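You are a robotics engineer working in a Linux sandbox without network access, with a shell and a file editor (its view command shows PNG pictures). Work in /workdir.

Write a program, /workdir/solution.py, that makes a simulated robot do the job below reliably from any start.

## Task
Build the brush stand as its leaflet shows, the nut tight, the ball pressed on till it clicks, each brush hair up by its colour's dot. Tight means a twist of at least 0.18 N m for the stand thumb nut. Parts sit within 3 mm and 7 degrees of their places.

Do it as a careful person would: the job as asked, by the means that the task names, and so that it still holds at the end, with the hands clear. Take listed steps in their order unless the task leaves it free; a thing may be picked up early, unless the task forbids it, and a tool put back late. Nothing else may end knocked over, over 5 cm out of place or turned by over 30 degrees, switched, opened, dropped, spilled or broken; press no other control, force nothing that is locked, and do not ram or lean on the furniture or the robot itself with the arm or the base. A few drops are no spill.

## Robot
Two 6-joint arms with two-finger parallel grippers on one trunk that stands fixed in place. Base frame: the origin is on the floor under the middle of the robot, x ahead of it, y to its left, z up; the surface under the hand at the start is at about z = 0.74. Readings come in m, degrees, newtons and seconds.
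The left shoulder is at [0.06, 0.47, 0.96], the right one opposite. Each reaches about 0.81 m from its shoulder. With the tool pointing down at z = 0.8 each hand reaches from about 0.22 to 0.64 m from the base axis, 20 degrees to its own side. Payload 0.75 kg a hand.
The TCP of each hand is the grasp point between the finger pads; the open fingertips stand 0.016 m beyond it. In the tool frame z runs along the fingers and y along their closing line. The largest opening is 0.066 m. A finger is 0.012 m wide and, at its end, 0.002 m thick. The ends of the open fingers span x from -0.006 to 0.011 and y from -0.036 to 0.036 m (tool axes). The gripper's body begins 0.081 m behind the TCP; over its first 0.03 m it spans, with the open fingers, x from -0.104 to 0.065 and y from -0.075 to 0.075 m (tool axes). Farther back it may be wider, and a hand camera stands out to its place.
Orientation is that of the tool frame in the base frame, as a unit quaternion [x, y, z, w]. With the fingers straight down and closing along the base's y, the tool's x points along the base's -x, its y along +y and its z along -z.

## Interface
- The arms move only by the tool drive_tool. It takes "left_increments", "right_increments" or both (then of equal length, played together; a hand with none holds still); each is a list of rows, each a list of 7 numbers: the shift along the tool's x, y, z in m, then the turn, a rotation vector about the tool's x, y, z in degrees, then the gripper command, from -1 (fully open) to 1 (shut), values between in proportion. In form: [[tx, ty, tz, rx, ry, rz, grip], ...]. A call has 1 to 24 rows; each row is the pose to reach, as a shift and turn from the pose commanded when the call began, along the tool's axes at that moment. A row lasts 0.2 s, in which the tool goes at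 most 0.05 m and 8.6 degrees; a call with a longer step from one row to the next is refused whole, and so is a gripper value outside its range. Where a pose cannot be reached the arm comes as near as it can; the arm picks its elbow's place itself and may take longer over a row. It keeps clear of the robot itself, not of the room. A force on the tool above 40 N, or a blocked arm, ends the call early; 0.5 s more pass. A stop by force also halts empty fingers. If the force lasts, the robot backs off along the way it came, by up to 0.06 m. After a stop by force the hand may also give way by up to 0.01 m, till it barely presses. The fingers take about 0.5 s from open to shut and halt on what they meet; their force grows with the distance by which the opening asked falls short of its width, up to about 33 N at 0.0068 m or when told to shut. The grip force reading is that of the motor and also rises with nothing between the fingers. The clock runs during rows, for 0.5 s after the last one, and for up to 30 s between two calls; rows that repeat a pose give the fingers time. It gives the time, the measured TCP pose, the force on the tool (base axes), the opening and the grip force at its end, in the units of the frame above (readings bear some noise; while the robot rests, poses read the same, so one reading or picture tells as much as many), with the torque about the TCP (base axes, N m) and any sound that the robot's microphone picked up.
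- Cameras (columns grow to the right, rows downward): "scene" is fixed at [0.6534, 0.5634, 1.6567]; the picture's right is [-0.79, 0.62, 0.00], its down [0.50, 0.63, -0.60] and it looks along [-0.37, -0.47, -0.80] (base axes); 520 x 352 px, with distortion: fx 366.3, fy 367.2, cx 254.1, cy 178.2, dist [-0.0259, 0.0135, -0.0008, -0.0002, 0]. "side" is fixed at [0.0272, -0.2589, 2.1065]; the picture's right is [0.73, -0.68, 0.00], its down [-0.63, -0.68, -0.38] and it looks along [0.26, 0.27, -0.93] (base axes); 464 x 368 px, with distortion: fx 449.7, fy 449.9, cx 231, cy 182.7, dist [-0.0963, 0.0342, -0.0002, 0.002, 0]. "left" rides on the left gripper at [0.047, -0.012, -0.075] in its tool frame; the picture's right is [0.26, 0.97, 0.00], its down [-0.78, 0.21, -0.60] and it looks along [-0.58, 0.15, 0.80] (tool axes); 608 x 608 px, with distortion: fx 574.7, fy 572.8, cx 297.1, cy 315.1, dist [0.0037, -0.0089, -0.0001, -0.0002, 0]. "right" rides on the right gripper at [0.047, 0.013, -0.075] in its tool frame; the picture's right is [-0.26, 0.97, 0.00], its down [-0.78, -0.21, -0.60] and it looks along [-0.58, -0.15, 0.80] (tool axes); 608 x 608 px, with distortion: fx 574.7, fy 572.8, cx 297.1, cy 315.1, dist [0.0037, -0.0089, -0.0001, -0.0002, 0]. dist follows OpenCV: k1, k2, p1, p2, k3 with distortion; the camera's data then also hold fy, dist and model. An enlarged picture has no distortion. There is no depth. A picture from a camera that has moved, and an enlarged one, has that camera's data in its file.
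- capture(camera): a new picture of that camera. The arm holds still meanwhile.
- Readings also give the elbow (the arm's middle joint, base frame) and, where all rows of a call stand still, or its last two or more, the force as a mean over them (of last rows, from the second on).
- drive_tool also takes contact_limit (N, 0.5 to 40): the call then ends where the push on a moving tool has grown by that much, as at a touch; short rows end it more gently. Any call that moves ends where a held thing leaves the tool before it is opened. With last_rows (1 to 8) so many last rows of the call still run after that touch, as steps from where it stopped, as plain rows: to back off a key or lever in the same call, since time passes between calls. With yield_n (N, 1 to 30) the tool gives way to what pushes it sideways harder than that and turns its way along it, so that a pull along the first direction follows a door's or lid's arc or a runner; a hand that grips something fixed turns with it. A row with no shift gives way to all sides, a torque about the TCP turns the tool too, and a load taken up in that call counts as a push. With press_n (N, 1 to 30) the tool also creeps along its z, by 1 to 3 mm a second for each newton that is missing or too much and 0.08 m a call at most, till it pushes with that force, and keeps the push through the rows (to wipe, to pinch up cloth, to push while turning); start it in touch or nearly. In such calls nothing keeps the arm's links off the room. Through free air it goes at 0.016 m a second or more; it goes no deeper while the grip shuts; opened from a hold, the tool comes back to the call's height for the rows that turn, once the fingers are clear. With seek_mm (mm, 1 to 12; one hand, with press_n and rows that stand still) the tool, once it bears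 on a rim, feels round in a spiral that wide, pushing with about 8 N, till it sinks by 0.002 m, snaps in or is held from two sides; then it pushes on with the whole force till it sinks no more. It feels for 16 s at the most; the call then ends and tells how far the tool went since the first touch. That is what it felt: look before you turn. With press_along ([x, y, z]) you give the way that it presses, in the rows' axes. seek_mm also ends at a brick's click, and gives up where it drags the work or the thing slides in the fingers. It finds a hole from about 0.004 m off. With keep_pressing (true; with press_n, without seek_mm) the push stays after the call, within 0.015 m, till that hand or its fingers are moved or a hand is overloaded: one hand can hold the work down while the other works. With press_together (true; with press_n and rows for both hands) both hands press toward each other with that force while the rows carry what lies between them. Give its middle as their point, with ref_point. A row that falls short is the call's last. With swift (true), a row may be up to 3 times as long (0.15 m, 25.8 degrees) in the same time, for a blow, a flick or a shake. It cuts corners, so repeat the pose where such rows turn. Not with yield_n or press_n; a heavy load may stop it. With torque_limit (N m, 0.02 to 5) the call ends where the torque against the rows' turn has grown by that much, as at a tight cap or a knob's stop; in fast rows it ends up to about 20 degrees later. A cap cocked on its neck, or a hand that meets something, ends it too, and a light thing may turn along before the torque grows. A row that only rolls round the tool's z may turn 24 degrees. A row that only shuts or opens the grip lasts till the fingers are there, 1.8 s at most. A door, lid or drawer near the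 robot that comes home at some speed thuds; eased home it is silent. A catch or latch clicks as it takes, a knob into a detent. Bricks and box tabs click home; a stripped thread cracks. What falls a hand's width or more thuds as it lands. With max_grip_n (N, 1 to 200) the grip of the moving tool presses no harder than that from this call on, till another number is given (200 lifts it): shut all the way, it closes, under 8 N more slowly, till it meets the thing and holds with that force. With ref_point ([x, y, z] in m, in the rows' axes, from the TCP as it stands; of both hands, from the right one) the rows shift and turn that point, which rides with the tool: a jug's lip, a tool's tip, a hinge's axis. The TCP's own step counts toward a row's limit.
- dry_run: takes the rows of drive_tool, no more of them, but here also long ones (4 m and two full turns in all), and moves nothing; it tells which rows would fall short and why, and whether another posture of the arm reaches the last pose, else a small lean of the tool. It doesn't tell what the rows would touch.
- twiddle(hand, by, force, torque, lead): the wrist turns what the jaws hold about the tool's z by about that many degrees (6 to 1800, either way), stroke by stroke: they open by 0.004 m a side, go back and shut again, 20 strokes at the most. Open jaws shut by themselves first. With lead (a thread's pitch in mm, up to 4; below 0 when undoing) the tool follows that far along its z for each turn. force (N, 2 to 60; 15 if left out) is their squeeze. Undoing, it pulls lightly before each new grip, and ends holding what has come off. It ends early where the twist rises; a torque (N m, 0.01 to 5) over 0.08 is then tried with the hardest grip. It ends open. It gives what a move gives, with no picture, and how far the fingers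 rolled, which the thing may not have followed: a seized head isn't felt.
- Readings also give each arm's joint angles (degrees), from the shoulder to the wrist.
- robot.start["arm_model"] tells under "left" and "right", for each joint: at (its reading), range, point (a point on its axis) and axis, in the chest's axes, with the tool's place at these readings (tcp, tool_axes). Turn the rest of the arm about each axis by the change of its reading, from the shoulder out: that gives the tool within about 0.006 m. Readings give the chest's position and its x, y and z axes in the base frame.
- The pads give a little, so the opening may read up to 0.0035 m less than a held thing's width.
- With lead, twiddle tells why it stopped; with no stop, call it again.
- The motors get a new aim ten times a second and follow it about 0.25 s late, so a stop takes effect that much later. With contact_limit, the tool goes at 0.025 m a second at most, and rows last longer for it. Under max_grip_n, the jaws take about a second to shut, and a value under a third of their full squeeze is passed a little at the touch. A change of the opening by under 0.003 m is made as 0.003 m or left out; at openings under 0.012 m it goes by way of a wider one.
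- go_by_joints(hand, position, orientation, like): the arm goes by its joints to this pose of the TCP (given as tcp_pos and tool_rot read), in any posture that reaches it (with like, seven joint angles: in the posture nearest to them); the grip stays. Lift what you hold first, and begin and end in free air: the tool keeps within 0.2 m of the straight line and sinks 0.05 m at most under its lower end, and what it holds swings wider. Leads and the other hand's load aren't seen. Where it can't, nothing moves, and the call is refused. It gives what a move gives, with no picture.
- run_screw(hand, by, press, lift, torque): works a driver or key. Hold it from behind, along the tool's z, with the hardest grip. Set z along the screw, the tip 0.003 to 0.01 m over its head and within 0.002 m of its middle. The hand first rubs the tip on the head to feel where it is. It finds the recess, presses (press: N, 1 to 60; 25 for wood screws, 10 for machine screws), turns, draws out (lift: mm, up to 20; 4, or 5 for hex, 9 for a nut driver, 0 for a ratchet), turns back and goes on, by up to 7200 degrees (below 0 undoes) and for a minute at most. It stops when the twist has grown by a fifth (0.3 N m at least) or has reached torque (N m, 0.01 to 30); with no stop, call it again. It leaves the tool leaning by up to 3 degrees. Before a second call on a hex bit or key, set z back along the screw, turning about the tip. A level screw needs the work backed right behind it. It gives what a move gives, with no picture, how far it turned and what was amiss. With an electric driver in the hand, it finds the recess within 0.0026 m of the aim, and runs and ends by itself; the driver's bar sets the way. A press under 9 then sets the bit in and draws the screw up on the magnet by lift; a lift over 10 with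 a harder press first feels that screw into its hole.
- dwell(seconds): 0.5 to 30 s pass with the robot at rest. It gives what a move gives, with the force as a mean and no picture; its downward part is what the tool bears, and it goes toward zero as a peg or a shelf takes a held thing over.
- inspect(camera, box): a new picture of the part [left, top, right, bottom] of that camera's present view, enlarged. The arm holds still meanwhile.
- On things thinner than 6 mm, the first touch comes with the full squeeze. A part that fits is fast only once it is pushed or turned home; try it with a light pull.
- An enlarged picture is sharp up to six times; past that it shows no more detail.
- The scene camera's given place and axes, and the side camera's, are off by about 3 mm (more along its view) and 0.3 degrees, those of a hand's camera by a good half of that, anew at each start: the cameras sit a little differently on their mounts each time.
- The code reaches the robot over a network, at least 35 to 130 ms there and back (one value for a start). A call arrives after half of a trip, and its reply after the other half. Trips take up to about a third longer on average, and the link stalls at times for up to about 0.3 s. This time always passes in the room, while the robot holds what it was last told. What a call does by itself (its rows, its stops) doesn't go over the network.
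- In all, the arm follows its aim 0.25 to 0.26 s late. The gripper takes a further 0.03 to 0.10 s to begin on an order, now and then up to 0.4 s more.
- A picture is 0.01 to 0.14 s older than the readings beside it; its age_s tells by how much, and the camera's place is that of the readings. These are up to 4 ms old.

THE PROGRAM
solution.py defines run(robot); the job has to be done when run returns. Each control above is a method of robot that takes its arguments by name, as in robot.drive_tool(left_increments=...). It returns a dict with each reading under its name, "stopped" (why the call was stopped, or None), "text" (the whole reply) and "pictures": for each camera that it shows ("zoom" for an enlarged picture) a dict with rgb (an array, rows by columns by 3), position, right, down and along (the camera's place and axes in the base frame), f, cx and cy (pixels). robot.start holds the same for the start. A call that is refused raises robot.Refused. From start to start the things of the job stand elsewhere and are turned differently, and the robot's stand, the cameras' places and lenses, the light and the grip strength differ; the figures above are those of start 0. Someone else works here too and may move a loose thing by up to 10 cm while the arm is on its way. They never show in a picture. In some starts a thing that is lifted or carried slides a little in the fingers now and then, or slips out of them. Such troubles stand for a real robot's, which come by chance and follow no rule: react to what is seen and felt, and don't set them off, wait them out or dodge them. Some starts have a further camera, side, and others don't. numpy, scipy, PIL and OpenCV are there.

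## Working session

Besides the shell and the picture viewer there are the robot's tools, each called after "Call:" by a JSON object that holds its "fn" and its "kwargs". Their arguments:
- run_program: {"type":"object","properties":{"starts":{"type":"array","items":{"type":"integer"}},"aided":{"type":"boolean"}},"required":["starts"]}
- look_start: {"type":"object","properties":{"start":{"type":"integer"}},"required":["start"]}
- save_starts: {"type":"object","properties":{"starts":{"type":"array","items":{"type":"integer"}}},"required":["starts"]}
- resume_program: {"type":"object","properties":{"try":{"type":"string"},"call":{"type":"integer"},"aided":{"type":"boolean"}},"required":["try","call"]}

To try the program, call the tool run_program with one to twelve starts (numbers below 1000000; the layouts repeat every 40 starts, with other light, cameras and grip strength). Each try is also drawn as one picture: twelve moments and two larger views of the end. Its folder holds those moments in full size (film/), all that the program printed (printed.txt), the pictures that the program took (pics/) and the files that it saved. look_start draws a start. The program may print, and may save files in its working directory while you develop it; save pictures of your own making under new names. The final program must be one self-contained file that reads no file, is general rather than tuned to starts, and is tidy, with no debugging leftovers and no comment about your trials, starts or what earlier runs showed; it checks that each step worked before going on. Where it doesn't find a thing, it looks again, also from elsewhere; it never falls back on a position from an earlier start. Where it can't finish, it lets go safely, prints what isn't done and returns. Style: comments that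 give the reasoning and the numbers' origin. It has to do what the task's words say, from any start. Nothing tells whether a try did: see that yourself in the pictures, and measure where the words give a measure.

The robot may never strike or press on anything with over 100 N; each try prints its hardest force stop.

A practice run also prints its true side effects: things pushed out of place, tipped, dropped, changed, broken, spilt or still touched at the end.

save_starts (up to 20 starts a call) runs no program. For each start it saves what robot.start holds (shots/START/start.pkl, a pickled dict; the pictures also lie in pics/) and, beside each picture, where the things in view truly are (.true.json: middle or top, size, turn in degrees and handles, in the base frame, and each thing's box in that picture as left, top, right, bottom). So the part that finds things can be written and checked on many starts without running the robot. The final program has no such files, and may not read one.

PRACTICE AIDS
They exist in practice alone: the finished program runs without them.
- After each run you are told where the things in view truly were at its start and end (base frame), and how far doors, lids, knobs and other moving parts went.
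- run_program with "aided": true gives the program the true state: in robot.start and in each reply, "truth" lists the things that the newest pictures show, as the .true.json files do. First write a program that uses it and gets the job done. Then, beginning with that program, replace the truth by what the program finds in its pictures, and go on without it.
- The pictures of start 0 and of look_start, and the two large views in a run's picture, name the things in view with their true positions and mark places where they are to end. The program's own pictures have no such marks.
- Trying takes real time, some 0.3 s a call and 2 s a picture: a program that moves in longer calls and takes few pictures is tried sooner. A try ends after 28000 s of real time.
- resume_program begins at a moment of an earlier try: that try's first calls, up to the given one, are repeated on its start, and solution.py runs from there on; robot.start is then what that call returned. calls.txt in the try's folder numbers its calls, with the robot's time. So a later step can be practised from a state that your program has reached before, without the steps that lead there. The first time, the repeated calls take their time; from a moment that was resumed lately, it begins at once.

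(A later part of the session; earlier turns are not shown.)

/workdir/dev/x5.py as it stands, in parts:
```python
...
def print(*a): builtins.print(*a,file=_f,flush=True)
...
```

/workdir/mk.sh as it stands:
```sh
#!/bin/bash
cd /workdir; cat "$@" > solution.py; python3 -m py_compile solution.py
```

```bash
mkdir -p /workdir/src && cd /workdir/src && cat > a_geometry.py <<'E'
import itertools
import math

import cv2
import numpy as np
from scipy.optimize import least_squares
from scipy.spatial.transform import Rotation

MM = 0.001
DEG = math.pi / 180
X, Y, Z = np.eye(3)


# ---------------------------------------------------------------------------
# Poses (4 x 4 matrices; metres and radians throughout)
# ---------------------------------------------------------------------------

def norm(vector):
    return float(np.linalg.norm(vector))


def unit(vectors):
    return vectors / np.maximum(np.linalg.norm(vectors, axis=-1, keepdims=True), 1e-12)


def wrap(angle, period=2 * math.pi):
    return (angle + period / 2) % period - period / 2


def heading(vector):
    return math.atan2(vector[1], vector[0])


def level(azimuth):
    return np.array([math.cos(azimuth), math.sin(azimuth), 0.0])


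def between(a, b):
    return math.atan2(norm(np.cross(a, b)), float(np.dot(a, b)))


def turn(vector):
    return cv2.Rodrigues(np.array(vector, float))[0]


def turn_vector(rotation):
    return Rotation.from_matrix(rotation[:3, :3]).as_rotvec()


def swing(a, b):
    """The smallest rotation that takes direction a to direction b."""
    axis = np.cross(a, b)
    if norm(axis) < 1e-9:
        axis = np.cross(a, X if abs(a[0]) < 0.9 else Y)
    return turn(unit(axis) * between(a, b))


def pose(rotation=None, position=(0, 0, 0)):
    result = np.eye(4)
    if rotation is not None:
        result[:3, :3] = rotation
    result[:3, 3] = position
    return result


def inverse(frame):
    return pose(frame[:3, :3].T, -frame[:3, :3].T @ frame[:3, 3])


def apply(frame, points):
    return np.asarray(points, float) @ frame[:3, :3].T + frame[:3, 3]


def shifted(frame, shift):
    return pose(frame[:3, :3], frame[:3, 3] + shift)


def nudged(frame, step):
    """The frame shifted by step[:3] and turned about its own origin by step[3:]."""
    return pose(turn(step[3:]) @ frame[:3, :3], frame[:3, 3] + step[:3])


def difference(a, b):
    """The step for which nudged(b, step) is a."""
    return np.r_[a[:3, 3] - b[:3, 3], turn_vector(a[:3, :3] @ b[:3, :3].T)]


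def tool_axes(azimuth, tilt, roll=0.0):
    """Fingers down, then raised by tilt towards azimuth; the camera is on the near side."""
    return turn(azimuth * Z) @ turn(-tilt * Y) @ np.diag([-1.0, 1.0, -1.0]) @ turn(roll * Z)


E
cat > b_kinematics.py <<'E'
# ---------------------------------------------------------------------------
# The arm's kinematics, about its shoulder (lengths and ranges: arm_model)
# ---------------------------------------------------------------------------

UPPER_ARM = np.array([0.05955, 0.0, 0.3])
FOREARM = 0.3
HAND = 0.1997
# The stretched arm spans 0.606 m; the last 5 mm are left for corrections.
LONGEST_SPAN = 0.601
# The joints' ranges, less 3 degrees for the same purpose.
LOWEST = np.array([-172, -101, 5, -172, -102, -172]) * DEG
HIGHEST = np.array([172, 67, 175, 172, 123, 172]) * DEG


def about_z(angle):
    c, s = math.cos(angle), math.sin(angle)
    return np.array([[c, -s, 0.0], [s, c, 0.0], [0.0, 0.0, 1.0]])


def about_y(angle):
    c, s = math.cos(angle), math.sin(angle)
    return np.array([[c, 0.0, s], [0.0, 1.0, 0.0], [-s, 0.0, c]])


def links(joints):
    """The tool's pose, the elbow, the wrist and the six joint axes."""
    waist = about_z(joints[0])
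    upper = waist @ about_y(joints[1])
    fore = upper @ about_y(joints[2]) @ about_z(joints[3])
    hand = fore @ about_y(joints[4]) @ about_z(joints[5])
    elbow = upper @ UPPER_ARM
    wrist = elbow + FOREARM * fore[:, 2]
    axes = np.array([Z, waist[:, 1], waist[:, 1], fore[:, 2], fore[:, 1], hand[:, 2]])
    return pose(hand, wrist + HAND * hand[:, 2]), elbow, wrist, axes


def postures(tool):
    """The elbow-up postures (none, one or two) that put the tool at this pose."""
    x, y, z = tool[:3, 3] - HAND * tool[:3, 2]
    out = math.hypot(x, y)
    span = math.hypot(out, z)
    if span > LONGEST_SPAN or out < 0.07:
        return []
    upper, crook = math.hypot(UPPER_ARM[0], UPPER_ARM[2]), math.atan2(UPPER_ARM[0], UPPER_ARM[2])
    bend = math.acos((span ** 2 - upper ** 2 - FOREARM ** 2) / (2 * upper * FOREARM))
    waist = math.atan2(y, x)
    shoulder = math.atan2(out, z) - math.atan2(FOREARM * math.sin(bend), upper + FOREARM * math.cos(bend)) - crook
    elbow = bend + crook
    rest = (about_z(waist) @ about_y(shoulder + elbow)).T @ tool[:3, :3]
    roll, pitch = math.atan2(rest[1, 2], rest[0, 2]), math.acos(max(-1.0, min(1.0, rest[2, 2])))
    spin = math.atan2(rest[2, 1], -rest[2, 0])
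    both = (np.array([waist, shoulder, elbow, roll, pitch, spin]),
            np.array([waist, shoulder, elbow, wrap(roll + math.pi), -pitch, wrap(spin + math.pi)]))
    return [joints for joints in both if (joints > LOWEST).all() and (joints < HIGHEST).all()]


def gravity_torques(joints):
    """What the links' weight puts on each joint, in N m (masses usual for an arm of this size)."""
    tool, elbow, wrist, axes = links(joints)
    masses = np.array([0.0, 0.79, 0.32, 0.41, 0.115, 0.59])
    middles = np.array([0 * elbow, 0.69 * elbow, elbow + 0.35 * (wrist - elbow), elbow + 0.84 * (wrist - elbow),
                        apply(tool, (0, 0, -0.153)), apply(tool, (-0.024, 0, -0.078))])
    pivots = np.array([0 * elbow, 0 * elbow, elbow, wrist, wrist, wrist])
    levers = np.array([masses[k:] @ (middles[k:] - pivots[k]) for k in range(6)])
    return 9.81 * (axes[:, 1] * levers[:, 0] - axes[:, 0] * levers[:, 1])


E
cat > /workdir/dev/t_arm0.py <<'E'
class Arm:
    SAG = np.array([0, 0.165, 0.1, 0.75, 0.3, 0.7]) * DEG
    BAND = np.array([0.08, 0.3, 0.3, 0.16, 0.19, 0.18]) * DEG
    BAND_LOAD = np.array([0, 0.065, 0.03, 0, 0, 0]) * DEG

    def __init__(self, robot, side):
        self.robot, self.side = robot, side
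        self.sign = 1 if side == "left" else -1
        self.senses = np.array([-self.sign, 1, 1, -self.sign, 1, -self.sign])
        start = robot.start
        self.shoulder = np.array(start["chest position"]) + start["arm_model"][side]["point"][1]
        self.shoulder = np.array([.06,.47*self.sign,.96])
        self.set_errors(np.zeros(17))
        self.read(start)
        self.mount = inverse(self.reported) @ camera_pose(start["pictures"][side])
        self.grip = -1.0
        self.trend = np.zeros(6)
        self.trim = np.zeros(6)

    def set_errors(self, errors):
        self.errors = errors
        self.base = pose(turn([*errors[9:11], 0]), self.shoulder + errors[6:9])

    def read(self, reply):
        s = self.side
        self.reply = reply
        self.reported = pose(Rotation.from_quat(reply[s + "_tool_rot"]).as_matrix(), reply[s + "_tcp_pos"])
        self.joints = np.delete(reply[s + "_joint angles"], 2) * DEG * self.senses
        self.opening = reply[s + "_grip_width"]

    def nominal(self, joints):
        return shifted(links(joints)[0], self.shoulder)

    def forward(self, joints):
        return self.base @ links(joints + self.errors[:6])[0]

    @property
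    def tool(self):
        return self.forward(self.joints) @ inverse(self.nominal(self.joints)) @ self.reported

    def reach(self, tool, near=None):
        near = self.joints if near is None else near
        found = [j - self.errors[:6] for j in postures(inverse(self.base) @ tool)]
        return min(found, key=lambda j: abs(j - near).sum(), default=None)

    def sync(self, joints):
        target = self.nominal(joints)
        self.read(self.robot.go_by_joints(hand=self.side, position=target[:3, 3].tolist(),
                  orientation=Rotation.from_matrix(target[:3, :3]).as_quat().tolist(),
                  like=np.insert(joints * self.senses / DEG, 2, 0).tolist()))
        self.command = joints.copy(); self.aim = self.joints.copy(); self.trend[:] = 0

    def follow(self, path, speed=1.0, hold=2, **options):
        commands = []
        last = self.command
        for joints in path:
            step = joints - self.aim
            self.trend = np.where(abs(step) > 0.02 * DEG, np.sign(step), self.trend)
            self.aim = joints
            load = gravity_torques(joints)
            goal = joints - self.SAG * load + self.trend * (self.BAND + self.BAND_LOAD * abs(load)) + self.trim
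            n = 1
            while True:
                part = np.linspace(last, goal, n + 1)
                T = [self.nominal(j) for j in part]
                d = np.array([difference(a, b) for a, b in zip(T[1:], T)])
                need = max(np.linalg.norm(d[:, :3], axis=1).max() / 0.04, np.linalg.norm(d[:, 3:], axis=1).max() / (8 * DEG), abs(goal-last).max()/n/(12*DEG)) / speed
                if need <= 1: break
                n = math.ceil(n * need)
            commands += list(part[1:]); last = goal
        commands += [last] * hold
        for k in range(0, len(commands), 24):
            back = inverse(self.nominal(self.command))
            rows = []
            for j in commands[k:k + 24]:
                T = back @ self.nominal(j)
                rows.append([*map(float, T[:3, 3]), *map(float, turn_vector(T) / DEG), self.grip])
            reply = self.robot.drive_tool(**{self.side + "_increments": rows}, **options)
            self.read(reply); self.command = j
            if reply["stopped"]: say("STOP", reply["stopped"]); return reply["stopped"]
        self.robot.note(side=self.side, command=self.command.copy(), aim=self.aim.copy(), trend=self.trend.copy(), joints=self.joints.copy(), reported=self.reported.copy())

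    def looking(self, target, distance, azimuth, tilt, roll=0, spot=(0, -0.27)):
        rotation = tool_axes(azimuth, tilt, roll)
        seen = apply(self.mount, distance * unit(np.array([*spot, 1.0])))
        return pose(rotation, target - rotation @ seen)

def camera_pose(picture):
    axes = np.c_[picture["right"], picture["down"], picture["along"]]
    return pose(Rotation.from_matrix(axes).as_matrix(), picture["position"])

E
cat > /workdir/dev/t_log.py <<'E'
import time, pickle
_OUT=[]
def say(*a):
    s=' '.join(np.array2string(np.asarray(x),precision=4,suppress_small=True,max_line_width=200) if isinstance(x,np.ndarray) else ('%.4f'%x if isinstance(x,float) else str(x)) for x in a)
    _OUT.append('[%d] '%Log.n+s)
class Log:
    n=0
    def __init__(s, robot):
        s.r=robot; s.log=[]; s.start=robot.start; s.Refused=robot.Refused
        s.log.append(('start',{},s.strip(robot.start)))
    def strip(s,r):
        r=dict(r); r['pictures']={c:{k:v for k,v in p.items() if k!='rgb'} for c,p in r.get('pictures',{}).items()}; r['call']=Log.n
        return r
    def __getattr__(s,n):
        def f(**k):
            Log.n+=1
            t=time.time(); r=getattr(s.r,n)(**k); rr=s.strip(r); rr['real']=time.time()-t; s.log.append((n,k,rr))
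            if r.get('stopped'): say('STOPPED',n,r['stopped'])
            return r
        return f
    def note(s,**k): s.log.append(('note',k,{}))
    def save(s):
        pickle.dump(s.log,open('log.pkl','wb')); open('out.txt','w').write('\n'.join(_OUT)+'\n')
def truth(robot,name):
    return [t for t in robot.start['truth'] if name in t['name']][0]
def run(robot):
    robot=Log(robot)
    try: main(robot)
    finally: robot.save()
E
cat > /workdir/dev/t1.py <<'E'
def main(robot):
    L,R=Arm(robot,'left'),Arm(robot,'right')
    for A in (L,R):
        A.sync(A.reach(shifted(A.tool,.04*Z)))
    for A in (L,R):
        A.follow([A.reach(pose(A.tool[:3,:3],[*A.tool[:2,3],1.08])),A.reach(pose(tool_axes(0,0),(.28,.47*A.sign,1.08)))])
    rng=np.random.default_rng(1)
    for A in (L,R):
      for k in range(7):
        while True:
            p=np.array([rng.uniform(.35,.52),rng.uniform(.0,.2),rng.uniform(.97,1.0)])
            T=pose(tool_axes(heading(p-A.shoulder)+rng.uniform(-.6,.6),rng.uniform(0,80)*DEG),p)
            q=A.reach(T,np.zeros(6)); q2=A.reach(shifted(T,.025*Z),np.zeros(6))
            if q is not None and q2 is not None and abs(q[4])>.2: break
        A.trim[:]=0
        A.follow([q2]); say(A.side,(q/DEG).round()); say(' above',(1e3*difference(A.tool,shifted(T,.025*Z))).round(1))
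        A.follow([A.reach(shifted(T,h*Z)) for h in (.022,.015,.008,0)],speed=.3); say(' down',(1e3*difference(A.tool,T)).round(1))
        for i in range(4):
            now=A.reach(A.tool)
            if now is None: break
            A.trim+=A.aim-now; A.aim=now
            A.follow([q],speed=.3); say('  fix',(1e3*difference(A.tool,T)).round(1),A.trend)
      A.trim[:]=0
      A.follow([A.reach(pose(tool_axes(0,0),(.28,.3*A.sign,1.08)))])
E
cd /workdir && ./mk.sh src/a_geometry.py src/b_kinematics.py dev/t_log.py dev/t_arm0.py dev/t1.py
```

```text
(no output)
```

Call:
{"fn": "run_program", "kwargs": {"starts": [3], "aided": true}}

```text
start 3: the program ran to its end; ended at 166 s after 93 calls; force stops 0; side effects: none; picture: runs/011_start3/film.png
truly, at the start (base frame, m): brush stand foot middle [0.465, 0.01, 0.825], turned -90.0 degrees; drip dish middle [0.36, 0.185, 0.76], turned -90.0 degrees; short sleeve middle [0.466, 0.244, 0.759], turned -91.0 degrees; socket disc middle [0.317, 0.39, 0.763], turned 142.0 degrees; long sleeve middle [0.621, 0.242, 0.751], turned 89.0 degrees; guide disc middle [0.537, 0.332, 0.761], turned -93.0 degrees; fibre washer middle [0.325, 0.055, 0.761], turned -90.0 degrees; red-handled brush middle [0.467, -0.219, 0.847], turned -90.0 degrees; orange-handled brush middle [0.377, -0.275, 0.847], turned -90.0 degrees; yellow-handled brush middle [0.465, -0.329, 0.847], turned -90.0 degrees; green-handled brush middle [0.377, -0.163, 0.847], turned -90.0 degrees; blue-handled brush middle [0.377, -0.327, 0.847], turned -90.0 degrees; purple-handled brush middle [0.467, -0.163, 0.847], turned -90.0 degrees; black-handled brush middle [0.377, -0.219, 0.847], turned -90.0 degrees; white-handled brush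 middle [0.465, -0.273, 0.847], turned -90.0 degrees; stand thumb nut middle [0.325, -0.01, 0.759], turned -90.0 degrees
truly, at the end (base frame, m): brush stand foot middle [0.465, 0.01, 0.825], turned -90.0 degrees; drip dish middle [0.36, 0.185, 0.76], turned -90.0 degrees; short sleeve middle [0.466, 0.244, 0.759], turned -91.0 degrees; socket disc middle [0.317, 0.39, 0.763], turned 142.0 degrees; long sleeve middle [0.621, 0.242, 0.751], turned 89.0 degrees; guide disc middle [0.537, 0.332, 0.761], turned -93.0 degrees; fibre washer middle [0.325, 0.055, 0.761], turned -90.0 degrees; red-handled brush middle [0.467, -0.219, 0.847], turned -90.0 degrees; orange-handled brush middle [0.377, -0.275, 0.847], turned -90.0 degrees; yellow-handled brush middle [0.465, -0.329, 0.847], turned -90.0 degrees; green-handled brush middle [0.377, -0.163, 0.847], turned -90.0 degrees; blue-handled brush middle [0.377, -0.327, 0.847], turned -90.0 degrees; purple-handled brush middle [0.467, -0.163, 0.847], turned -90.0 degrees; black-handled brush middle [0.377, -0.219, 0.847], turned -90.0 degrees; white-handled brush middle [0.465, -0.273, 0.847], turned -90.0 degrees; stand thumb nut middle [0.325, -0.01, 0.759], turned -90.0 degrees
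```

```bash
cd /workdir && cat $(ls -d runs/* | tail -1)/out.txt
```

```text
[5] left [-43.  10.  97.  18.  54. -45.]
[5]  above [-1.7  0.2 -0.8  1.6 -0.7  0.2]
[6]  down [-0.5 -1.3 -0.8  1.7  1.2  0.2]
[7]   fix [ 0.4  1.5 -0.3 -0.3 -0.6 -0.2] [ 1. -1.  1. -1. -1.  1.]
[8]   fix [ 1.1  1.3  1.3 -0.8 -0.6  1.7] [-1.  1. -1.  1.  1. -1.]
[9]   fix [ 0.1  0.1 -0.4 -2.3 -0.5 -0.7] [-1.  1.  1.  1. -1. -1.]
[10]   fix [-1.5 -0.6 -0.8  7.5 -1.   1.5] [-1.  1. -1.  1.  1. -1.]
[11] left [-40.  22.  75.   0.  81.  -3.]
[11]  above [-0.7 -0.5  0.4  1.6 -2.1 -3.6]
[12]  down [-0.2  0.6  0.9 -2.2 -7.2 -5.5]
[13]   fix [-0.4 -0.3 -0.7  1.4 10.7  7. ] [ 1.  1. -1. -1.  1. -1.]
[14]   fix [ 1.4  0.6 -0.5  2.8 -4.6 -3.6] [-1. -1.  1.  1. -1.  1.]
[15]   fix [-0.9  1.1 -0.3  3.3  3.7  5.2] [-1. -1.  1. -1.  1. -1.]
[16]   fix [ 0.8 -0.5  1.6 -3.6 -4.5  3.3] [-1.  1. -1. -1. -1.  1.]
[17] left [-44.  25.  74.  11.  59. -27.]
[17]  above [ 0.7  1.3  1.3  1.9 -3.3  2.3]
[18]  down [0.  1.2 0.1 1.8 1.1 6.4]
[19]   fix [ 1.  -0.9  0.8 -1.5 -7.1 -4.5] [-1.  1. -1. -1. -1.  1.]
[20]   fix [-1.2  0.6 -3.8  1.5  5.1  2. ] [ 1.  1.  1. -1.  1. -1.]
[21]   fix [ 0.  -0.3  3.4  4.6  2.1 -5.6] [ 1. -1. -1.  1.  1.  1.]
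[22]   fix [-0.3 -1.  -0.9 -8.1 -3.4  0.3] [ 1. -1.  1.  1. -1. -1.]
[23] left [-48.  32.  61.  -9.  68.  25.]
[23]  above [ 0.7 -0.6  0.9 -3.2  1.6  3.1]
[24]  down [-0.3 -0.  -0.2 -0.3  1.1 -2.3]
[25]   fix [ 1.3 -0.3  0.5  1.5 -1.3  6.8] [-1.  1. -1.  1. -1. -1.]
[26]   fix [-0.2 -0.1 -1.4  0.1  0.3 -6.6] [-1. -1.  1. -1. -1.  1.]
[27]   fix [-0.5  0.5  0.5  0.7  3.7  3. ] [-1. -1. -1.  1.  1. -1.]
[28]   fix [  1.7  -0.7   1.4  -5.7 -10.   -1.8] [-1.  1. -1.  1. -1.  1.]
[29] left [-59.  27.  97. -75. -48.  55.]
[29]  above [-0.2  1.2 -1.7  7.1 -0.9  5.1]
[30]  down [-1.  -0.3  0.6 -0.1 -3.  -5.5]
[31]   fix [-0.8  0.9 -0.5  3.8  1.  -0.3] [ 1.  1. -1. -1. -1.  1.]
[32]   fix [ 1.  -1.8  1.2 -1.  -2.9 -1.1] [ 1.  1. -1.  1.  1. -1.]
[33]   fix [-0.2  1.  -2.3 -1.   2.8  6.1] [ 1. -1.  1.  1. -1. -1.]
[34]   fix [ 0.1 -1.7  1.8  2.1 -0.4 -1.4] [ 1. -1. -1.  1.  1.  1.]
[35] left [-29.  19. 113.  56. -43. -39.]
[35]  above [-0.9  1.2 -0.4 -2.   0.9  1. ]
[36]  down [-0.3  0.8  0.4  1.9  1.7  0.9]
[37]   fix [ 0.2  0.1  0.5  2.4 -0.4  2.6] [-1.  1. -1. -1. -1.  1.]
[38]   fix [-0.6 -0.7 -0.5 -3.3 -3.1 -3.7] [ 1.  1. -1.  1. -1.  1.]
[39]   fix [ 0.6 -0.4 -1.3  0.5  7.8 -0.4] [ 1. -1. -1.  1.  1. -1.]
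[40]   fix [ 0.3  0.4  0.5 -1.5 -1.3  2.7] [ 1. -1.  1. -1. -1.  1.]
[41] left [-56.  21.  89.  40.  31. -53.]
[41]  above [-1.  -0.7  1.2 -3.5 -1.7 -3.1]
[42]  down [-0.5 -0.6 -1.  -1.1  3.1  0. ]
[43]   fix [-0.   0.6 -0.4  4.1 -1.  -3.9] [ 1. -1.  1.  1.  1. -1.]
[44]   fix [ 1.2  0.4  1.2 -3.  -1.   6. ] [-1.  1. -1.  1.  1. -1.]
[45]   fix [-0.4 -0.1 -1.5  2.9 -1.6 -6.9] [-1.  1.  1. -1. -1.  1.]
[46]   fix [ 0.5  0.3  0.9 -2.9  2.6  8.5] [-1.  1. -1. -1.  1. -1.]
[49] right [ 63.  55.  38. -45.  29.  50.]
[49]  above [-3.3  1.6  2.8  2.7 -2.3  7. ]
[50]  down [-2.2  2.1  2.7  1.2  0.1  4.2]
[51]   fix [ 1.4 -1.8 -3.5 -3.8 -0.6  0.5] [-1. -1.  1. -1. -1.  1.]
[52]   fix [ 1.6 -1.5  1.4 -1.2  3.4 -1.7] [ 1.  1. -1.  1.  1. -1.]
[53]   fix [-0.1  0.2 -2.1  5.6 -0.6 -6. ] [ 1.  1.  1. -1. -1.  1.]
[54]   fix [-1.   0.5 -0.8 -8.1 -0.4  3. ] [-1. -1. -1.  1.  1. -1.]
[55] right [ 65.  39.  66. -68.  32.  80.]
[55]  above [ 0.8  0.3  0.4 -2.1 -1.  -0.9]
[56]  down [-0.  -0.4  0.9  2.4 -4.3  1. ]
[57]   fix [-0.2  0.5 -0.3 -4.3  4.8  3.8] [ 1.  1. -1.  1.  1. -1.]
[58]   fix [ 1.1 -0.4  0.9  2.2 -0.4 -8.2] [ 1. -1.  1. -1.  1.  1.]
[59]   fix [-0.5 -0.8 -2.9 -4.9  1.1  2.1] [ 1. -1.  1. -1. -1. -1.]
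[60]   fix [ 0.1  0.4  1.   3.7 -1.1 -2.4] [ 1. -1. -1.  1.  1. -1.]
[61] right [ 48.  18. 104. -71. -21.  61.]
[61]  above [-1.5 -0.3 -2.2 -5.3 -1.5  3.7]
[62]  down [-0.8  0.2  0.4 -3.2  3.3  3.8]
[63]   fix [ 0.7 -0.3 -0.2  3.5 -3.5 -3.4] [-1.  1.  1.  1.  1. -1.]
[64]   fix [ 0.4 -0.2 -0.7 -3.8  2.2 -2.3] [ 1. -1. -1. -1.  1.  1.]
[65]   fix [-1.   0.8  1.6  4.9 -2.5  7.5] [ 1. -1.  1.  1. -1. -1.]
[66]   fix [  0.9  -1.3  -2.2  -2.8  10.3 -12.4] [1. 1. 1. 1. 1. 1.]
[67] right [ 47.  27.  97. -60. -34.  48.]
[67]  above [-1.4  0.2  0.2  1.  -4.3  1.1]
[68]  down [-0.8 -0.2  0.1  1.9  3.6  0.2]
[69]   fix [-0.6  0.5 -0.9 -5.9 -2.2  3.9] [-1.  1. -1. -1.  1. -1.]
[70]   fix [-0.5 -0.4 -0.1  5.4 -1.2 -3.4] [-1. -1.  1.  1. -1. -1.]
[71]   fix [ 1.6 -0.8  0.2 -5.3  3.  -2.7] [-1.  1. -1. -1.  1.  1.]
[72]   fix [ 0.8 -0.4 -0.1  3.4 -0.8 -1.4] [ 1.  1.  1.  1. -1. -1.]
[73] right [62. 31. 69. -9. 33. 12.]
[73]  above [-0.5  0.3 -0.5 -1.6 -1.8  3.3]
[74]  down [-2.1  0.3 -0.7  3.9  1.1  3.8]
[75]   fix [ 1.6 -1.9  0.5 -3.5 -1.  -4.6] [-1.  1. -1. -1.  1.  1.]
[76]   fix [ 2.2  1.3  0.6  1.   0.5 -0. ] [ 1.  1. -1.  1. -1. -1.]
[77]   fix [-1.2 -0.7 -1.  -4.2 -3.1  0.3] [ 1. -1.  1. -1. -1.  1.]
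[78]   fix [-1.6  0.5  1.4  0.2  2.1  0.3] [-1.  1. -1.  1.  1. -1.]
[79] right [ 56.  36.  75. -92. -29.  82.]
[79]  above [-0.1 -0.2 -1.3  0.4 -0.8 -4.2]
[80]  down [-0.1 -0.2 -0.6 -0.4 -1.6 -3.1]
[83]   fix [ 2.8  0.2  0.2  0.4 -1.5 -8.2] [-1.  1. -1. -1. -1.  1.]
[84]   fix [-1.1 -1.6 -1.4 -3.4  3.   5.3] [ 1. -1.  1.  1. -1. -1.]
[85]   fix [ 0.7  0.   1.6  1.7  3.6 -8. ] [ 1.  1. -1.  1.  1.  1.]
[86]   fix [-1.   1.3  1.3  2.5 -8.4 11.3] [-1.  1. -1. -1. -1. -1.]
[87] right [ 60.  32.  80. -80.  25.  91.]
[87]  above [ 1.1 -1.3 -2.2 -2.6 -1.6 -2.8]
[88]  down [-0.3  0.5  0.3 -0.2  1.9 -0.8]
[89]   fix [-0.4  1.   0.2 -1.1 -0.6  6. ] [-1. -1.  1. -1. -1.  1.]
[90]   fix [-0.6 -1.5 -2.7 -5.   0.5 -4. ] [-1. -1.  1. -1.  1.  1.]
[91]   fix [-0.5  1.2  1.4  2.8 -4.1  5.3] [-1. -1. -1.  1. -1. -1.]
[92]   fix [  0.9  -2.2  -0.4  -0.6   1.2 -11.2] [-1.  1.  1.  1.  1. -1.]
```

```bash
cat > /workdir/dev/t2.py <<'E'
def main(robot):
    L,R=Arm(robot,'left'),Arm(robot,'right')
    for A in (L,R):
        A.sync(A.reach(shifted(A.tool,.04*Z)))
    for A in (L,R):
        A.follow([A.reach(pose(A.tool[:3,:3],[*A.tool[:2,3],1.08])),A.reach(pose(tool_axes(0,0),(.28,.47*A.sign,1.08)))])
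    A=L
    p=np.array([.45,.08,.99]); T=pose(tool_axes(heading(p-A.shoulder),15*DEG),p)
    q=A.reach(T)
    for j in range(6):
        A.follow([q]); e=np.eye(6)[j]
        A.follow([q-2*DEG*e]); A.follow([q],speed=.2)
        out=[];oth=[]
        for k in list(range(1,13))+list(range(11,-1,-1)):
            A.follow([q+k*.04*DEG*e]); n=A.reach(A.tool); out.append((n-q)[j]/DEG); oth.append((n-q)/DEG)
        say(j,np.round(out,2)); say('   others',np.std(oth,0).round(2))
    say(A.reply['text'])
E
cd /workdir && ./mk.sh src/a_geometry.py src/b_kinematics.py dev/t_log.py dev/t_arm0.py dev/t2.py
```

```text
(no output)
```

Call:
{"fn": "run_program", "kwargs": {"starts": [3], "aided": true}}

```text
start 3: the program ran to its end; ended at 210 s after 166 calls; force stops 0; side effects: none; picture: runs/012_start3/film.png
truly, at the start (base frame, m): brush stand foot middle [0.465, 0.01, 0.825], turned -90.0 degrees; drip dish middle [0.36, 0.185, 0.76], turned -90.0 degrees; short sleeve middle [0.466, 0.244, 0.759], turned -91.0 degrees; socket disc middle [0.317, 0.39, 0.763], turned 142.0 degrees; long sleeve middle [0.621, 0.242, 0.751], turned 89.0 degrees; guide disc middle [0.537, 0.332, 0.761], turned -93.0 degrees; fibre washer middle [0.325, 0.055, 0.761], turned -90.0 degrees; red-handled brush middle [0.467, -0.219, 0.847], turned -90.0 degrees; orange-handled brush middle [0.377, -0.275, 0.847], turned -90.0 degrees; yellow-handled brush middle [0.465, -0.329, 0.847], turned -90.0 degrees; green-handled brush middle [0.377, -0.163, 0.847], turned -90.0 degrees; blue-handled brush middle [0.377, -0.327, 0.847], turned -90.0 degrees; purple-handled brush middle [0.467, -0.163, 0.847], turned -90.0 degrees; black-handled brush middle [0.377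, -0.219, 0.847], turned -90.0 degrees; white-handled brush middle [0.465, -0.273, 0.847], turned -90.0 degrees; stand thumb nut middle [0.325, -0.01, 0.759], turned -90.0 degrees
truly, at the end (base frame, m): brush stand foot middle [0.465, 0.01, 0.825], turned -90.0 degrees; drip dish middle [0.36, 0.185, 0.76], turned -90.0 degrees; short sleeve middle [0.466, 0.244, 0.759], turned -91.0 degrees; socket disc middle [0.317, 0.39, 0.763], turned 142.0 degrees; long sleeve middle [0.621, 0.242, 0.751], turned 89.0 degrees; guide disc middle [0.537, 0.332, 0.761], turned -93.0 degrees; fibre washer middle [0.325, 0.055, 0.761], turned -90.0 degrees; red-handled brush middle [0.467, -0.219, 0.847], turned -90.0 degrees; orange-handled brush middle [0.377, -0.275, 0.847], turned -90.0 degrees; yellow-handled brush middle [0.465, -0.329, 0.847], turned -90.0 degrees; green-handled brush middle [0.377, -0.163, 0.847], turned -90.0 degrees; blue-handled brush middle [0.377, -0.327, 0.847], turned -90.0 degrees; purple-handled brush middle [0.467, -0.163, 0.847], turned -90.0 degrees; black-handled brush middle [0.377, -0.219, 0.847], turned -90.0 degrees; white-handled brush middle [0.465, -0.273, 0.847], turned -90.0 degrees; stand thumb nut middle [0.325, -0.01, 0.759], turned -90.0 degrees
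```

```bash
cd /workdir && cat $(ls -d runs/* | tail -1)/out.txt | cut -c1-300 | head -14
```

```text
[31] 0 [-0.04 -0.02 -0.02 -0.02  0.03  0.29  0.29  0.29  0.31  0.31  0.31  0.49  0.49  0.49  0.49  0.49  0.33  0.33  0.33  0.33  0.32  0.18  0.18 -0.02]
[31]    others [0.18 0.06 0.09 0.08 0.14 0.12]
[58] 1 [-0.04 -0.02 -0.02  0.03  0.03  0.08  0.06  0.26  0.26  0.26  0.47  0.48  0.49  0.49  0.49  0.49  0.42  0.05  0.05 -0.06 -0.06 -0.06  0.02  0.02]
[58]    others [0.01 0.21 0.07 0.07 0.12 0.06]
[85] 2 [ 0.18  0.18  0.44  0.44  0.93  0.93  0.83  0.83  0.85  0.85  0.85  0.85  0.79  0.41  0.41  0.41  0.39  0.37  0.37  0.09  0.09 -0.37 -0.37 -0.39]
[85]    others [0.02 0.02 0.41 0.05 0.16 0.02]
[112] 3 [-0.26  0.41  0.4   0.4   0.4   0.4   0.4   0.4   0.4   0.4   0.4   0.4   0.41  0.41  0.41  0.41  0.27  0.27  0.27  0.27  0.27  0.27  0.27  0.27]
[112]    others [0.01 0.02 0.08 0.14 0.16 0.01]
[139] 4 [ 0.06  0.06  0.06  0.07  0.07  0.07  0.07  0.07  0.07  0.07  0.06  0.06  0.06  0.06  0.06  0.06  0.36  0.36  0.37  0.45  0.45 -0.23 -0.23 -0.23]
[139]    others [0.02 0.01 0.22 0.08 0.18 0.02]
[166] 5 [-0.31 -0.31 -0.31  0.06  0.06  0.06  0.06  0.13  0.13  0.13  0.13  0.45  0.41  0.41  0.4   0.4   0.4  -0.13 -0.13 -0.13 -0.13 -0.13 -0.13 -0.13]
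[166]    others [0.03 0.02 0.09 0.1  0.12 0.24]
[166] time_s: 209.5
left_tcp_pos: [0.4506, 0.0785, 0.9978]
```

```bash
cat > /workdir/dev/t2.py <<'E'
def raw(A,cmds):
    back = inverse(A.nominal(A.command)); rows=[]
    for j in cmds:
        T = back @ A.nominal(j)
        rows.append([*map(float, T[:3, 3]), *map(float, turn_vector(T) / DEG), A.grip])
    A.read(A.robot.drive_tool(**{A.side + "_increments": rows})); A.command=j
def main(robot):
    L,R=Arm(robot,'left'),Arm(robot,'right')
    for A in (L,R):
        A.sync(A.reach(shifted(A.tool,.04*Z)))
    for A in (L,R):
        A.follow([A.reach(pose(A.tool[:3,:3],[*A.tool[:2,3],1.08])),A.reach(pose(tool_axes(0,0),(.28,.47*A.sign,1.08)))])
    A=L
    p=np.array([.45,.08,.99]); T=pose(tool_axes(heading(p-A.shoulder),15*DEG),p)
    q=A.reach(T); e6=np.eye(6)[5]
    for dither in (0,2.4):
      for j in (0,1,2,4):
        A.follow([q]); e=np.eye(6)[j]
        A.follow([q-2*DEG*e]); A.follow([q],speed=.2); c=A.command.copy()
        out=[];oth=[]
        for k in range(1,21):
            g=c+k*.04*DEG*e
            raw(A,[g+dither*DEG*e6,g,g,g]); n=A.reach(A.tool); out.append((n-q)[j]/DEG); oth.append((n-q)/DEG)
        say(dither,j,np.round(out,2)); say('   others',np.std(oth,0).round(2))
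E
cd /workdir && ./mk.sh src/a_geometry.py src/b_kinematics.py dev/t_log.py dev/t_arm0.py dev/t2.py
```

```text
(no output)
```

Call:
{"fn": "run_program", "kwargs": {"starts": [3], "aided": true}}

```text
start 3: the program ran to its end; ended at 270 s after 188 calls; force stops 0; side effects: none; picture: runs/013_start3/film.png
truly, at the start (base frame, m): brush stand foot middle [0.465, 0.01, 0.825], turned -90.0 degrees; drip dish middle [0.36, 0.185, 0.76], turned -90.0 degrees; short sleeve middle [0.466, 0.244, 0.759], turned -91.0 degrees; socket disc middle [0.317, 0.39, 0.763], turned 142.0 degrees; long sleeve middle [0.621, 0.242, 0.751], turned 89.0 degrees; guide disc middle [0.537, 0.332, 0.761], turned -93.0 degrees; fibre washer middle [0.325, 0.055, 0.761], turned -90.0 degrees; red-handled brush middle [0.467, -0.219, 0.847], turned -90.0 degrees; orange-handled brush middle [0.377, -0.275, 0.847], turned -90.0 degrees; yellow-handled brush middle [0.465, -0.329, 0.847], turned -90.0 degrees; green-handled brush middle [0.377, -0.163, 0.847], turned -90.0 degrees; blue-handled brush middle [0.377, -0.327, 0.847], turned -90.0 degrees; purple-handled brush middle [0.467, -0.163, 0.847], turned -90.0 degrees; black-handled brush middle [0.377, -0.219, 0.847], turned -90.0 degrees; white-handled brush middle [0.465, -0.273, 0.847], turned -90.0 degrees; stand thumb nut middle [0.325, -0.01, 0.759], turned -90.0 degrees
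truly, at the end (base frame, m): brush stand foot middle [0.465, 0.01, 0.825], turned -90.0 degrees; drip dish middle [0.36, 0.185, 0.76], turned -90.0 degrees; short sleeve middle [0.466, 0.244, 0.759], turned -91.0 degrees; socket disc middle [0.317, 0.39, 0.763], turned 142.0 degrees; long sleeve middle [0.621, 0.242, 0.751], turned 89.0 degrees; guide disc middle [0.537, 0.332, 0.761], turned -93.0 degrees; fibre washer middle [0.325, 0.055, 0.761], turned -90.0 degrees; red-handled brush middle [0.467, -0.219, 0.847], turned -90.0 degrees; orange-handled brush middle [0.377, -0.275, 0.847], turned -90.0 degrees; yellow-handled brush middle [0.465, -0.329, 0.847], turned -90.0 degrees; green-handled brush middle [0.377, -0.163, 0.847], turned -90.0 degrees; blue-handled brush middle [0.377, -0.327, 0.847], turned -90.0 degrees; purple-handled brush middle [0.467, -0.163, 0.847], turned -90.0 degrees; black-handled brush middle [0.377, -0.219, 0.847], turned -90.0 degrees; white-handled brush middle [0.465, -0.273, 0.847], turned -90.0 degrees; stand thumb nut middle [0.325, -0.01, 0.759], turned -90.0 degrees
```

```bash
cd /workdir && cat $(ls -d runs/* | tail -1)/out.txt | cut -c1-300 | head -24
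```

```text
[27] 0 0 [-0.1  -0.1  -0.1  -0.02 -0.02  0.12  0.14  0.14  0.14  0.14  0.21  0.32  0.32  0.39  0.39  0.39  0.61  0.72  0.81  0.81]
[27]    others [0.29 0.06 0.22 0.1  0.3  0.06]
[50] 0 1 [-0.16 -0.16 -0.16 -0.17  0.14  0.14  0.14  0.32  0.32  0.32  0.32  0.32  0.32  0.42  0.41  0.54  0.54  0.58  0.58  0.58]
[50]    others [0.01 0.25 0.11 0.03 0.09 0.02]
[73] 0 2 [0.81 0.81 0.91 0.91 1.28 1.28 1.28 1.28 1.24 1.28 1.28 1.28 1.17 1.17 1.17 1.17 1.17 1.17 1.32 1.56]
[73]    others [0.02 0.03 0.18 0.02 0.13 0.02]
[96] 0 4 [-0.21 -0.21 -0.21 -0.21 -0.21 -0.21 -0.21 -0.21  0.6   0.62  0.62  0.62  0.62  0.62  0.62  0.62  0.62  0.62  0.62  0.62]
[96]    others [0.01 0.04 0.1  0.02 0.4  0.04]
[119] 2.4000 0 [-0.08  0.01  0.03  0.13  0.13  0.19  0.25  0.27  0.28  0.36  0.34  0.53  0.55  0.56  0.58  0.58  0.73  0.75  0.8   0.84]
[119]    others [0.27 0.03 0.12 0.07 0.16 0.14]
[142] 2.4000 1 [0.07 0.33 0.49 0.47 0.52 0.54 0.56 0.51 0.51 0.48 0.51 0.51 0.51 0.8  0.9  0.88 0.84 0.86 0.89 0.89]
[142]    others [0.03 0.22 0.07 0.08 0.12 0.15]
[165] 2.4000 2 [0.45 0.66 0.44 0.43 0.5  0.51 0.43 0.75 0.83 0.83 0.68 0.66 0.82 0.81 0.87 0.77 0.78 1.18 1.16 1.03]
[165]    others [0.02 0.05 0.22 0.08 0.09 0.17]
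[188] 2.4000 4 [-0.21 -0.06  0.   -0.09  0.15 -0.03  0.17  0.36  0.53  0.66  0.77  0.47  0.82  0.85  0.94  1.04  1.01  0.99  1.13  1.03]
[188]    others [0.02 0.04 0.24 0.06 0.44 0.18]
```

```bash
cd /workdir && cat > dev/off.py <<'E'
"""offline helpers: load(*src files) into this namespace; shots(run)"""
import sys,pickle,glob,os,json,time
def load(*names):
    for n in names: exec(compile(open('/workdir/'+n).read(),n,'exec'),globals())
load('src/a_geometry.py','src/b_kinematics.py')
np.set_printoptions(precision=4,suppress=True,linewidth=190)
def shots(d):
    log=pickle.load(open(d+'/log.pkl','rb'))
    files=sorted((f for f in glob.glob(d+'/pics/*.png') if not os.path.basename(f).startswith('000_')),key=lambda f:int(os.path.basename(f).split('_')[0]))
    out=[];last=log[0][2];i=0;notes={}
    for n,k,r in log:
        if n=='note': notes=dict(notes,**k)
        elif n in('capture','inspect'):
            pic=dict(list(r['pictures'].values())[0]); pic['file']=files[i] if i<len(files) else None; i+=1
            out.append(dict(pic=pic,cam=k['camera'],read=last,truth=r.get('truth'),notes=notes,zoom=n=='inspect',call=r.get('call')))
        elif 'time_s' in r: last=r
    return out,log
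def rgb(s): return cv2.imread(s['pic']['file'])[...,::-1].copy()
def sheet(ims,cols,out='/tmp/m1.png',size=None):
    if size: ims=[cv2.resize(i,(size,size*i.shape[0]//i.shape[1]),interpolation=cv2.INTER_AREA) for i in ims]
    ims=list(ims)+[0*ims[0]]*(-len(ims)%cols)
    cv2.imwrite(out,np.vstack([np.hstack(ims[i:i+cols]) for i in range(0,len(ims),cols)])[...,::-1])
E
cd dev && cat > f1.py <<'E'
from off import *
S,log=shots('../runs/010_start3')
ims=[]
for side in ('left','right'):
    SS=[s for s in S if s['cam']==side and not s['zoom']]
    im=np.mean([rgb(s) for s in SS],0); im=(255*(im/255)**.6).astype(np.uint8); s=SS[0]; r=s['read']; p=s['pic']
    T=pose(Rotation.from_quat(r[side+'_tool_rot']).as_matrix(),r[side+'_tcp_pos']); C=pose(np.c_[p['right'],p['down'],p['along']],p['position'])
    M=inverse(C)@T
    for sg in (-1,1):
        for x0,x1 in((-5,-29),(7,29)):
            for y0,y1 in((0,5),(2,25)):
                P=np.linspace([x0,sg*(33+y0),16],[x1,sg*(33+y1),-55],15)*MM; Q=apply(M,P); uv=Q[:,:2]/Q[:,2:]*p['f']+[p['cx'],p['cy']]
                for u in uv: cv2.circle(im,tuple(map(int,u)),2,(255,0,0) if y0==0 else (0,255,0),-1)
    ims.append(im)
sheet(ims,2)
E
python3 f1.py
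```

```text
(no output)
```

View /tmp/m1.png

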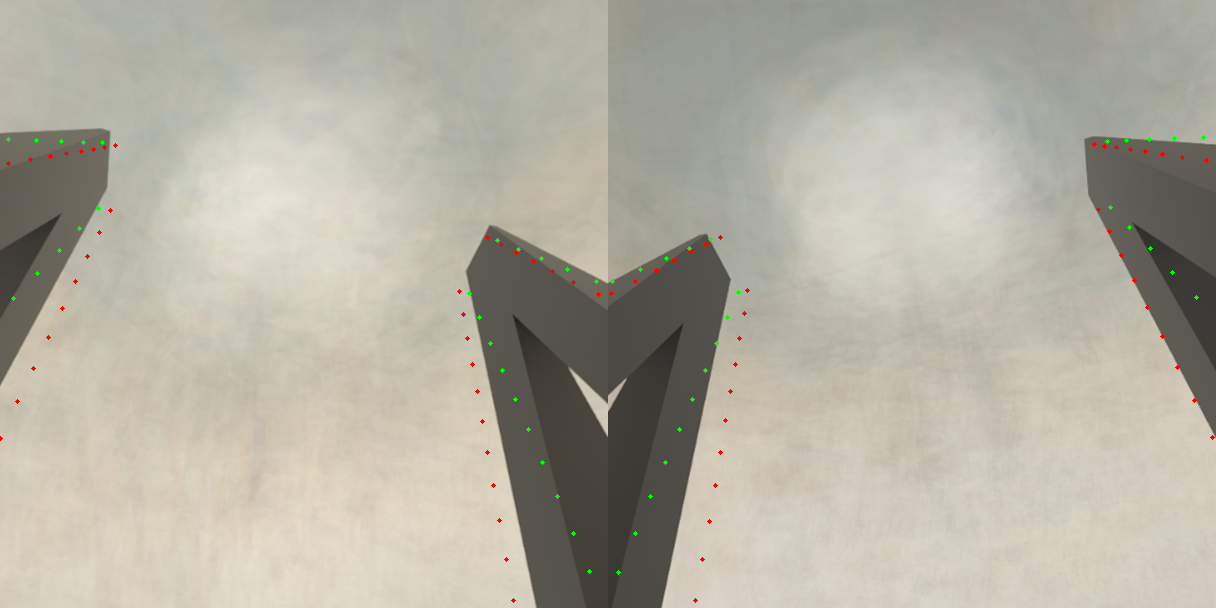

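```bash
cd /workdir/dev && cat > f2.py <<'E'
from off import *
ims=[]
for side in ('left','right'):
    acc=[];Ms=[];K=[]
    for i in range(40):
        r=pickle.load(open(f'../shots/{i}/start.pkl','rb')); p=r['pictures'][side]
        T=pose(Rotation.from_quat(r[side+'_tool_rot']).as_matrix(),r[side+'_tcp_pos']); C=pose(np.c_[p['right'],p['down'],p['along']],p['position'])
        Ms.append(difference(inverse(T)@C,np.eye(4))); K.append([p['f'],p['fy'],p['cx'],p['cy'],*p['dist'][:2],*p['rgb'].shape[:2],r[side+'_grip_width'],*r['chest position'],*r[side+'_tcp_pos']])
        acc.append(cv2.undistort(p['rgb'],np.array([[p['f'],0,p['cx']],[0,p['fy'],p['cy']],[0,0,1]]),np.array(p['dist']),None,np.array([[575,0,304],[0,575,304],[0,0,1.]])))
    print(np.mean(Ms,0),np.std(Ms,0));print(np.min(K,0),np.max(K,0),sep='\n')
    im=np.median(acc,0); im=(255*(im/255)**.6).astype(np.uint8); ims.append(im)
    g=cv2.GaussianBlur(im.mean(2),(0,0),1); m=(g<150).astype(np.uint8)
    for c in cv2.findContours(m,0,1)[0]:
        if len(c)>200: print(cv2.approxPolyDP(c,2.5,True)[:,0].tolist())
sheet(ims,2)
E
python3 f2.py
```

```text
[ 0.047  -0.013  -0.0752 -0.5436 -0.4179  1.2641] [0.0002 0.0002 0.0002 0.0012 0.0012 0.0011]
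[574.7    572.8    297.1    315.1      0.0037  -0.0089 608.     608.       0.0659  -0.0001  -0.0002   0.9598   0.2584   0.0368   0.9994]
[574.7    572.8    297.1    315.1      0.0037  -0.0089 608.     608.       0.0661   0.0003   0.0002   0.9603   0.4426   0.3605   1.1292]
[[0, 0], [0, 607], [607, 607], [607, 424], [589, 393], [595, 388], [607, 398], [607, 276], [501, 221], [489, 226], [473, 255], [470, 275], [536, 597], [7, 598], [7, 383], [113, 185], [119, 133], [112, 121], [7, 125], [7, 0]]
[ 0.0471  0.0119 -0.075  -0.4478 -0.5824  1.7595] [0.0002 0.0002 0.0001 0.0012 0.0012 0.0012]
[574.7    572.8    297.1    315.1      0.0037  -0.0089 608.     608.       0.0659  -0.0001  -0.0002   0.9598   0.2722  -0.7682   0.9887]
[574.7    572.8    297.1    315.1      0.0037  -0.0089 608.     608.       0.0661   0.0003   0.0002   0.9603   0.4191   0.0003   1.1202]
[[499, 116], [483, 128], [482, 151], [487, 186], [545, 288], [572, 342], [578, 346], [579, 354], [583, 354], [583, 364], [607, 405], [607, 132], [554, 127], [539, 121], [508, 121]]
[[0, 0], [0, 607], [607, 607], [607, 598], [71, 597], [96, 462], [135, 290], [137, 267], [127, 230], [122, 231], [114, 223], [103, 220], [7, 272], [7, 0]]
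```

View /tmp/m1.png

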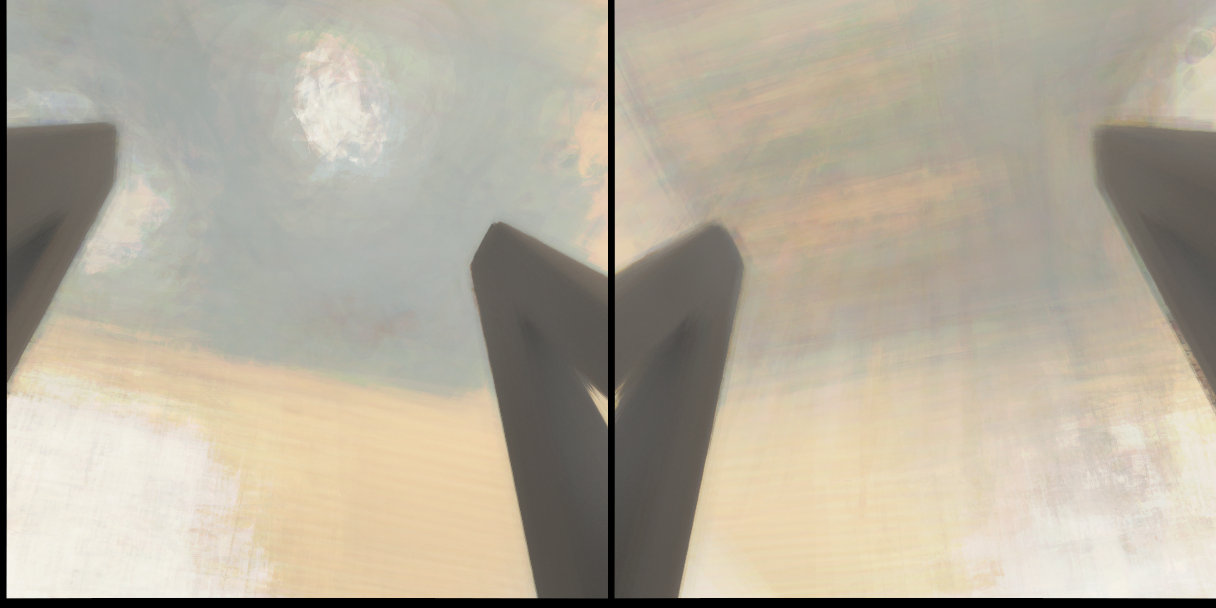

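```bash
cd /workdir/dev && cat > f3.py <<'E'
from off import *
M={'l':nudged(np.eye(4),np.array([0.047,-0.013,-0.0752,-0.5436,-0.4179,1.2641])),'r':nudged(np.eye(4),np.array([0.0471,0.0119,-0.075,-0.4478,-0.5824,1.7595]))}
def hit(s,uv,y):
    d=M[s][:3,:3]@[(uv[0]-304)/575,(uv[1]-304)/575,1];c=M[s][:3,3];return (1e3*(c+d*(y*1e-3-c[1])/d[1])).round(1)
for o in (0,-.5):
  for h in (33,33.5,34):
    print(o,h,'far',hit('l',(117,125),o-h),hit('l',(495,223),o+h),hit('r',(486,128),o+h),hit('r',(112,223),o-h))
    print('     near',hit('l',(115,182),o-h),hit('l',(471,267),o+h),hit('r',(490,184),o+h),hit('r',(135,268),o-h))
print('edge near',hit('l',(7,383),-34),hit('l',(536,597),33),hit('r',(607,405),33),hit('r',(71,597),-34))
print('edge far inner',hit('l',(7,160),-34),hit('l',(607,300),33))
print('outer',[hit('l',(7,125),-y) for y in (36,38,40)],[hit('l',(607,276),y) for y in (36,38,40)])
E
python3 f3.py
```

```text
0 33 far [  9.9 -33.   12.5] [ 7.5 33.  16.4] [ 6.  33.  21.3] [  8.7 -33.   14.1]
     near [ -0.6 -33.   14. ] [-2.4 33.  16.8] [-4.7 33.  21.6] [ -0.8 -33.   13.9]
0 33.5 far [  9.  -33.5  14.7] [ 7.1 33.5 17.4] [ 5.  33.5 23.6] [  8.3 -33.5  15.1]
     near [ -1.8 -33.5  16.3] [-3.  33.5 17.8] [-6.  33.5 23.9] [ -1.3 -33.5  14.9]
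0 34 far [  8.  -34.   16.9] [ 6.7 34.  18.4] [ 4.1 34.  25.9] [  7.9 -34.   16.1]
     near [ -3.  -34.   18.5] [-3.5 34.  18.8] [-7.2 34.  26.2] [ -1.9 -34.   15.9]
-0.5 33 far [  9.  -33.5  14.7] [ 8.  32.5 15.4] [ 7.  32.5 19. ] [  8.3 -33.5  15.1]
     near [ -1.8 -33.5  16.3] [-1.9 32.5 15.8] [-3.5 32.5 19.3] [ -1.3 -33.5  14.9]
-0.5 33.5 far [  8.  -34.   16.9] [ 7.5 33.  16.4] [ 6.  33.  21.3] [  7.9 -34.   16.1]
     near [ -3.  -34.   18.5] [-2.4 33.  16.8] [-4.7 33.  21.6] [ -1.9 -34.   15.9]
-0.5 34 far [  7.1 -34.5  19.1] [ 7.1 33.5 17.4] [ 5.  33.5 23.6] [  7.5 -34.5  17.1]
     near [ -4.2 -34.5  20.7] [-3.  33.5 17.8] [-6.  33.5 23.9] [ -2.4 -34.5  16.9]
edge near [ -6.8 -34.  -27.6] [-14.7  33.  -39.8] [ -8.8  33.  -29. ] [-14.2 -34.  -39.8]
edge far inner [ 19.8 -34.  -24.9] [ 16.7  33.  -19.1]
outer [array([ 20.8, -36. , -19.8]), array([ 18.5, -38. , -15. ]), array([ 16.3, -40. , -10.1])] [array([ 16.7,  36. , -12.7]), array([ 15.5,  38. , -10.2]), array([14.2, 40. , -7.6])]
```

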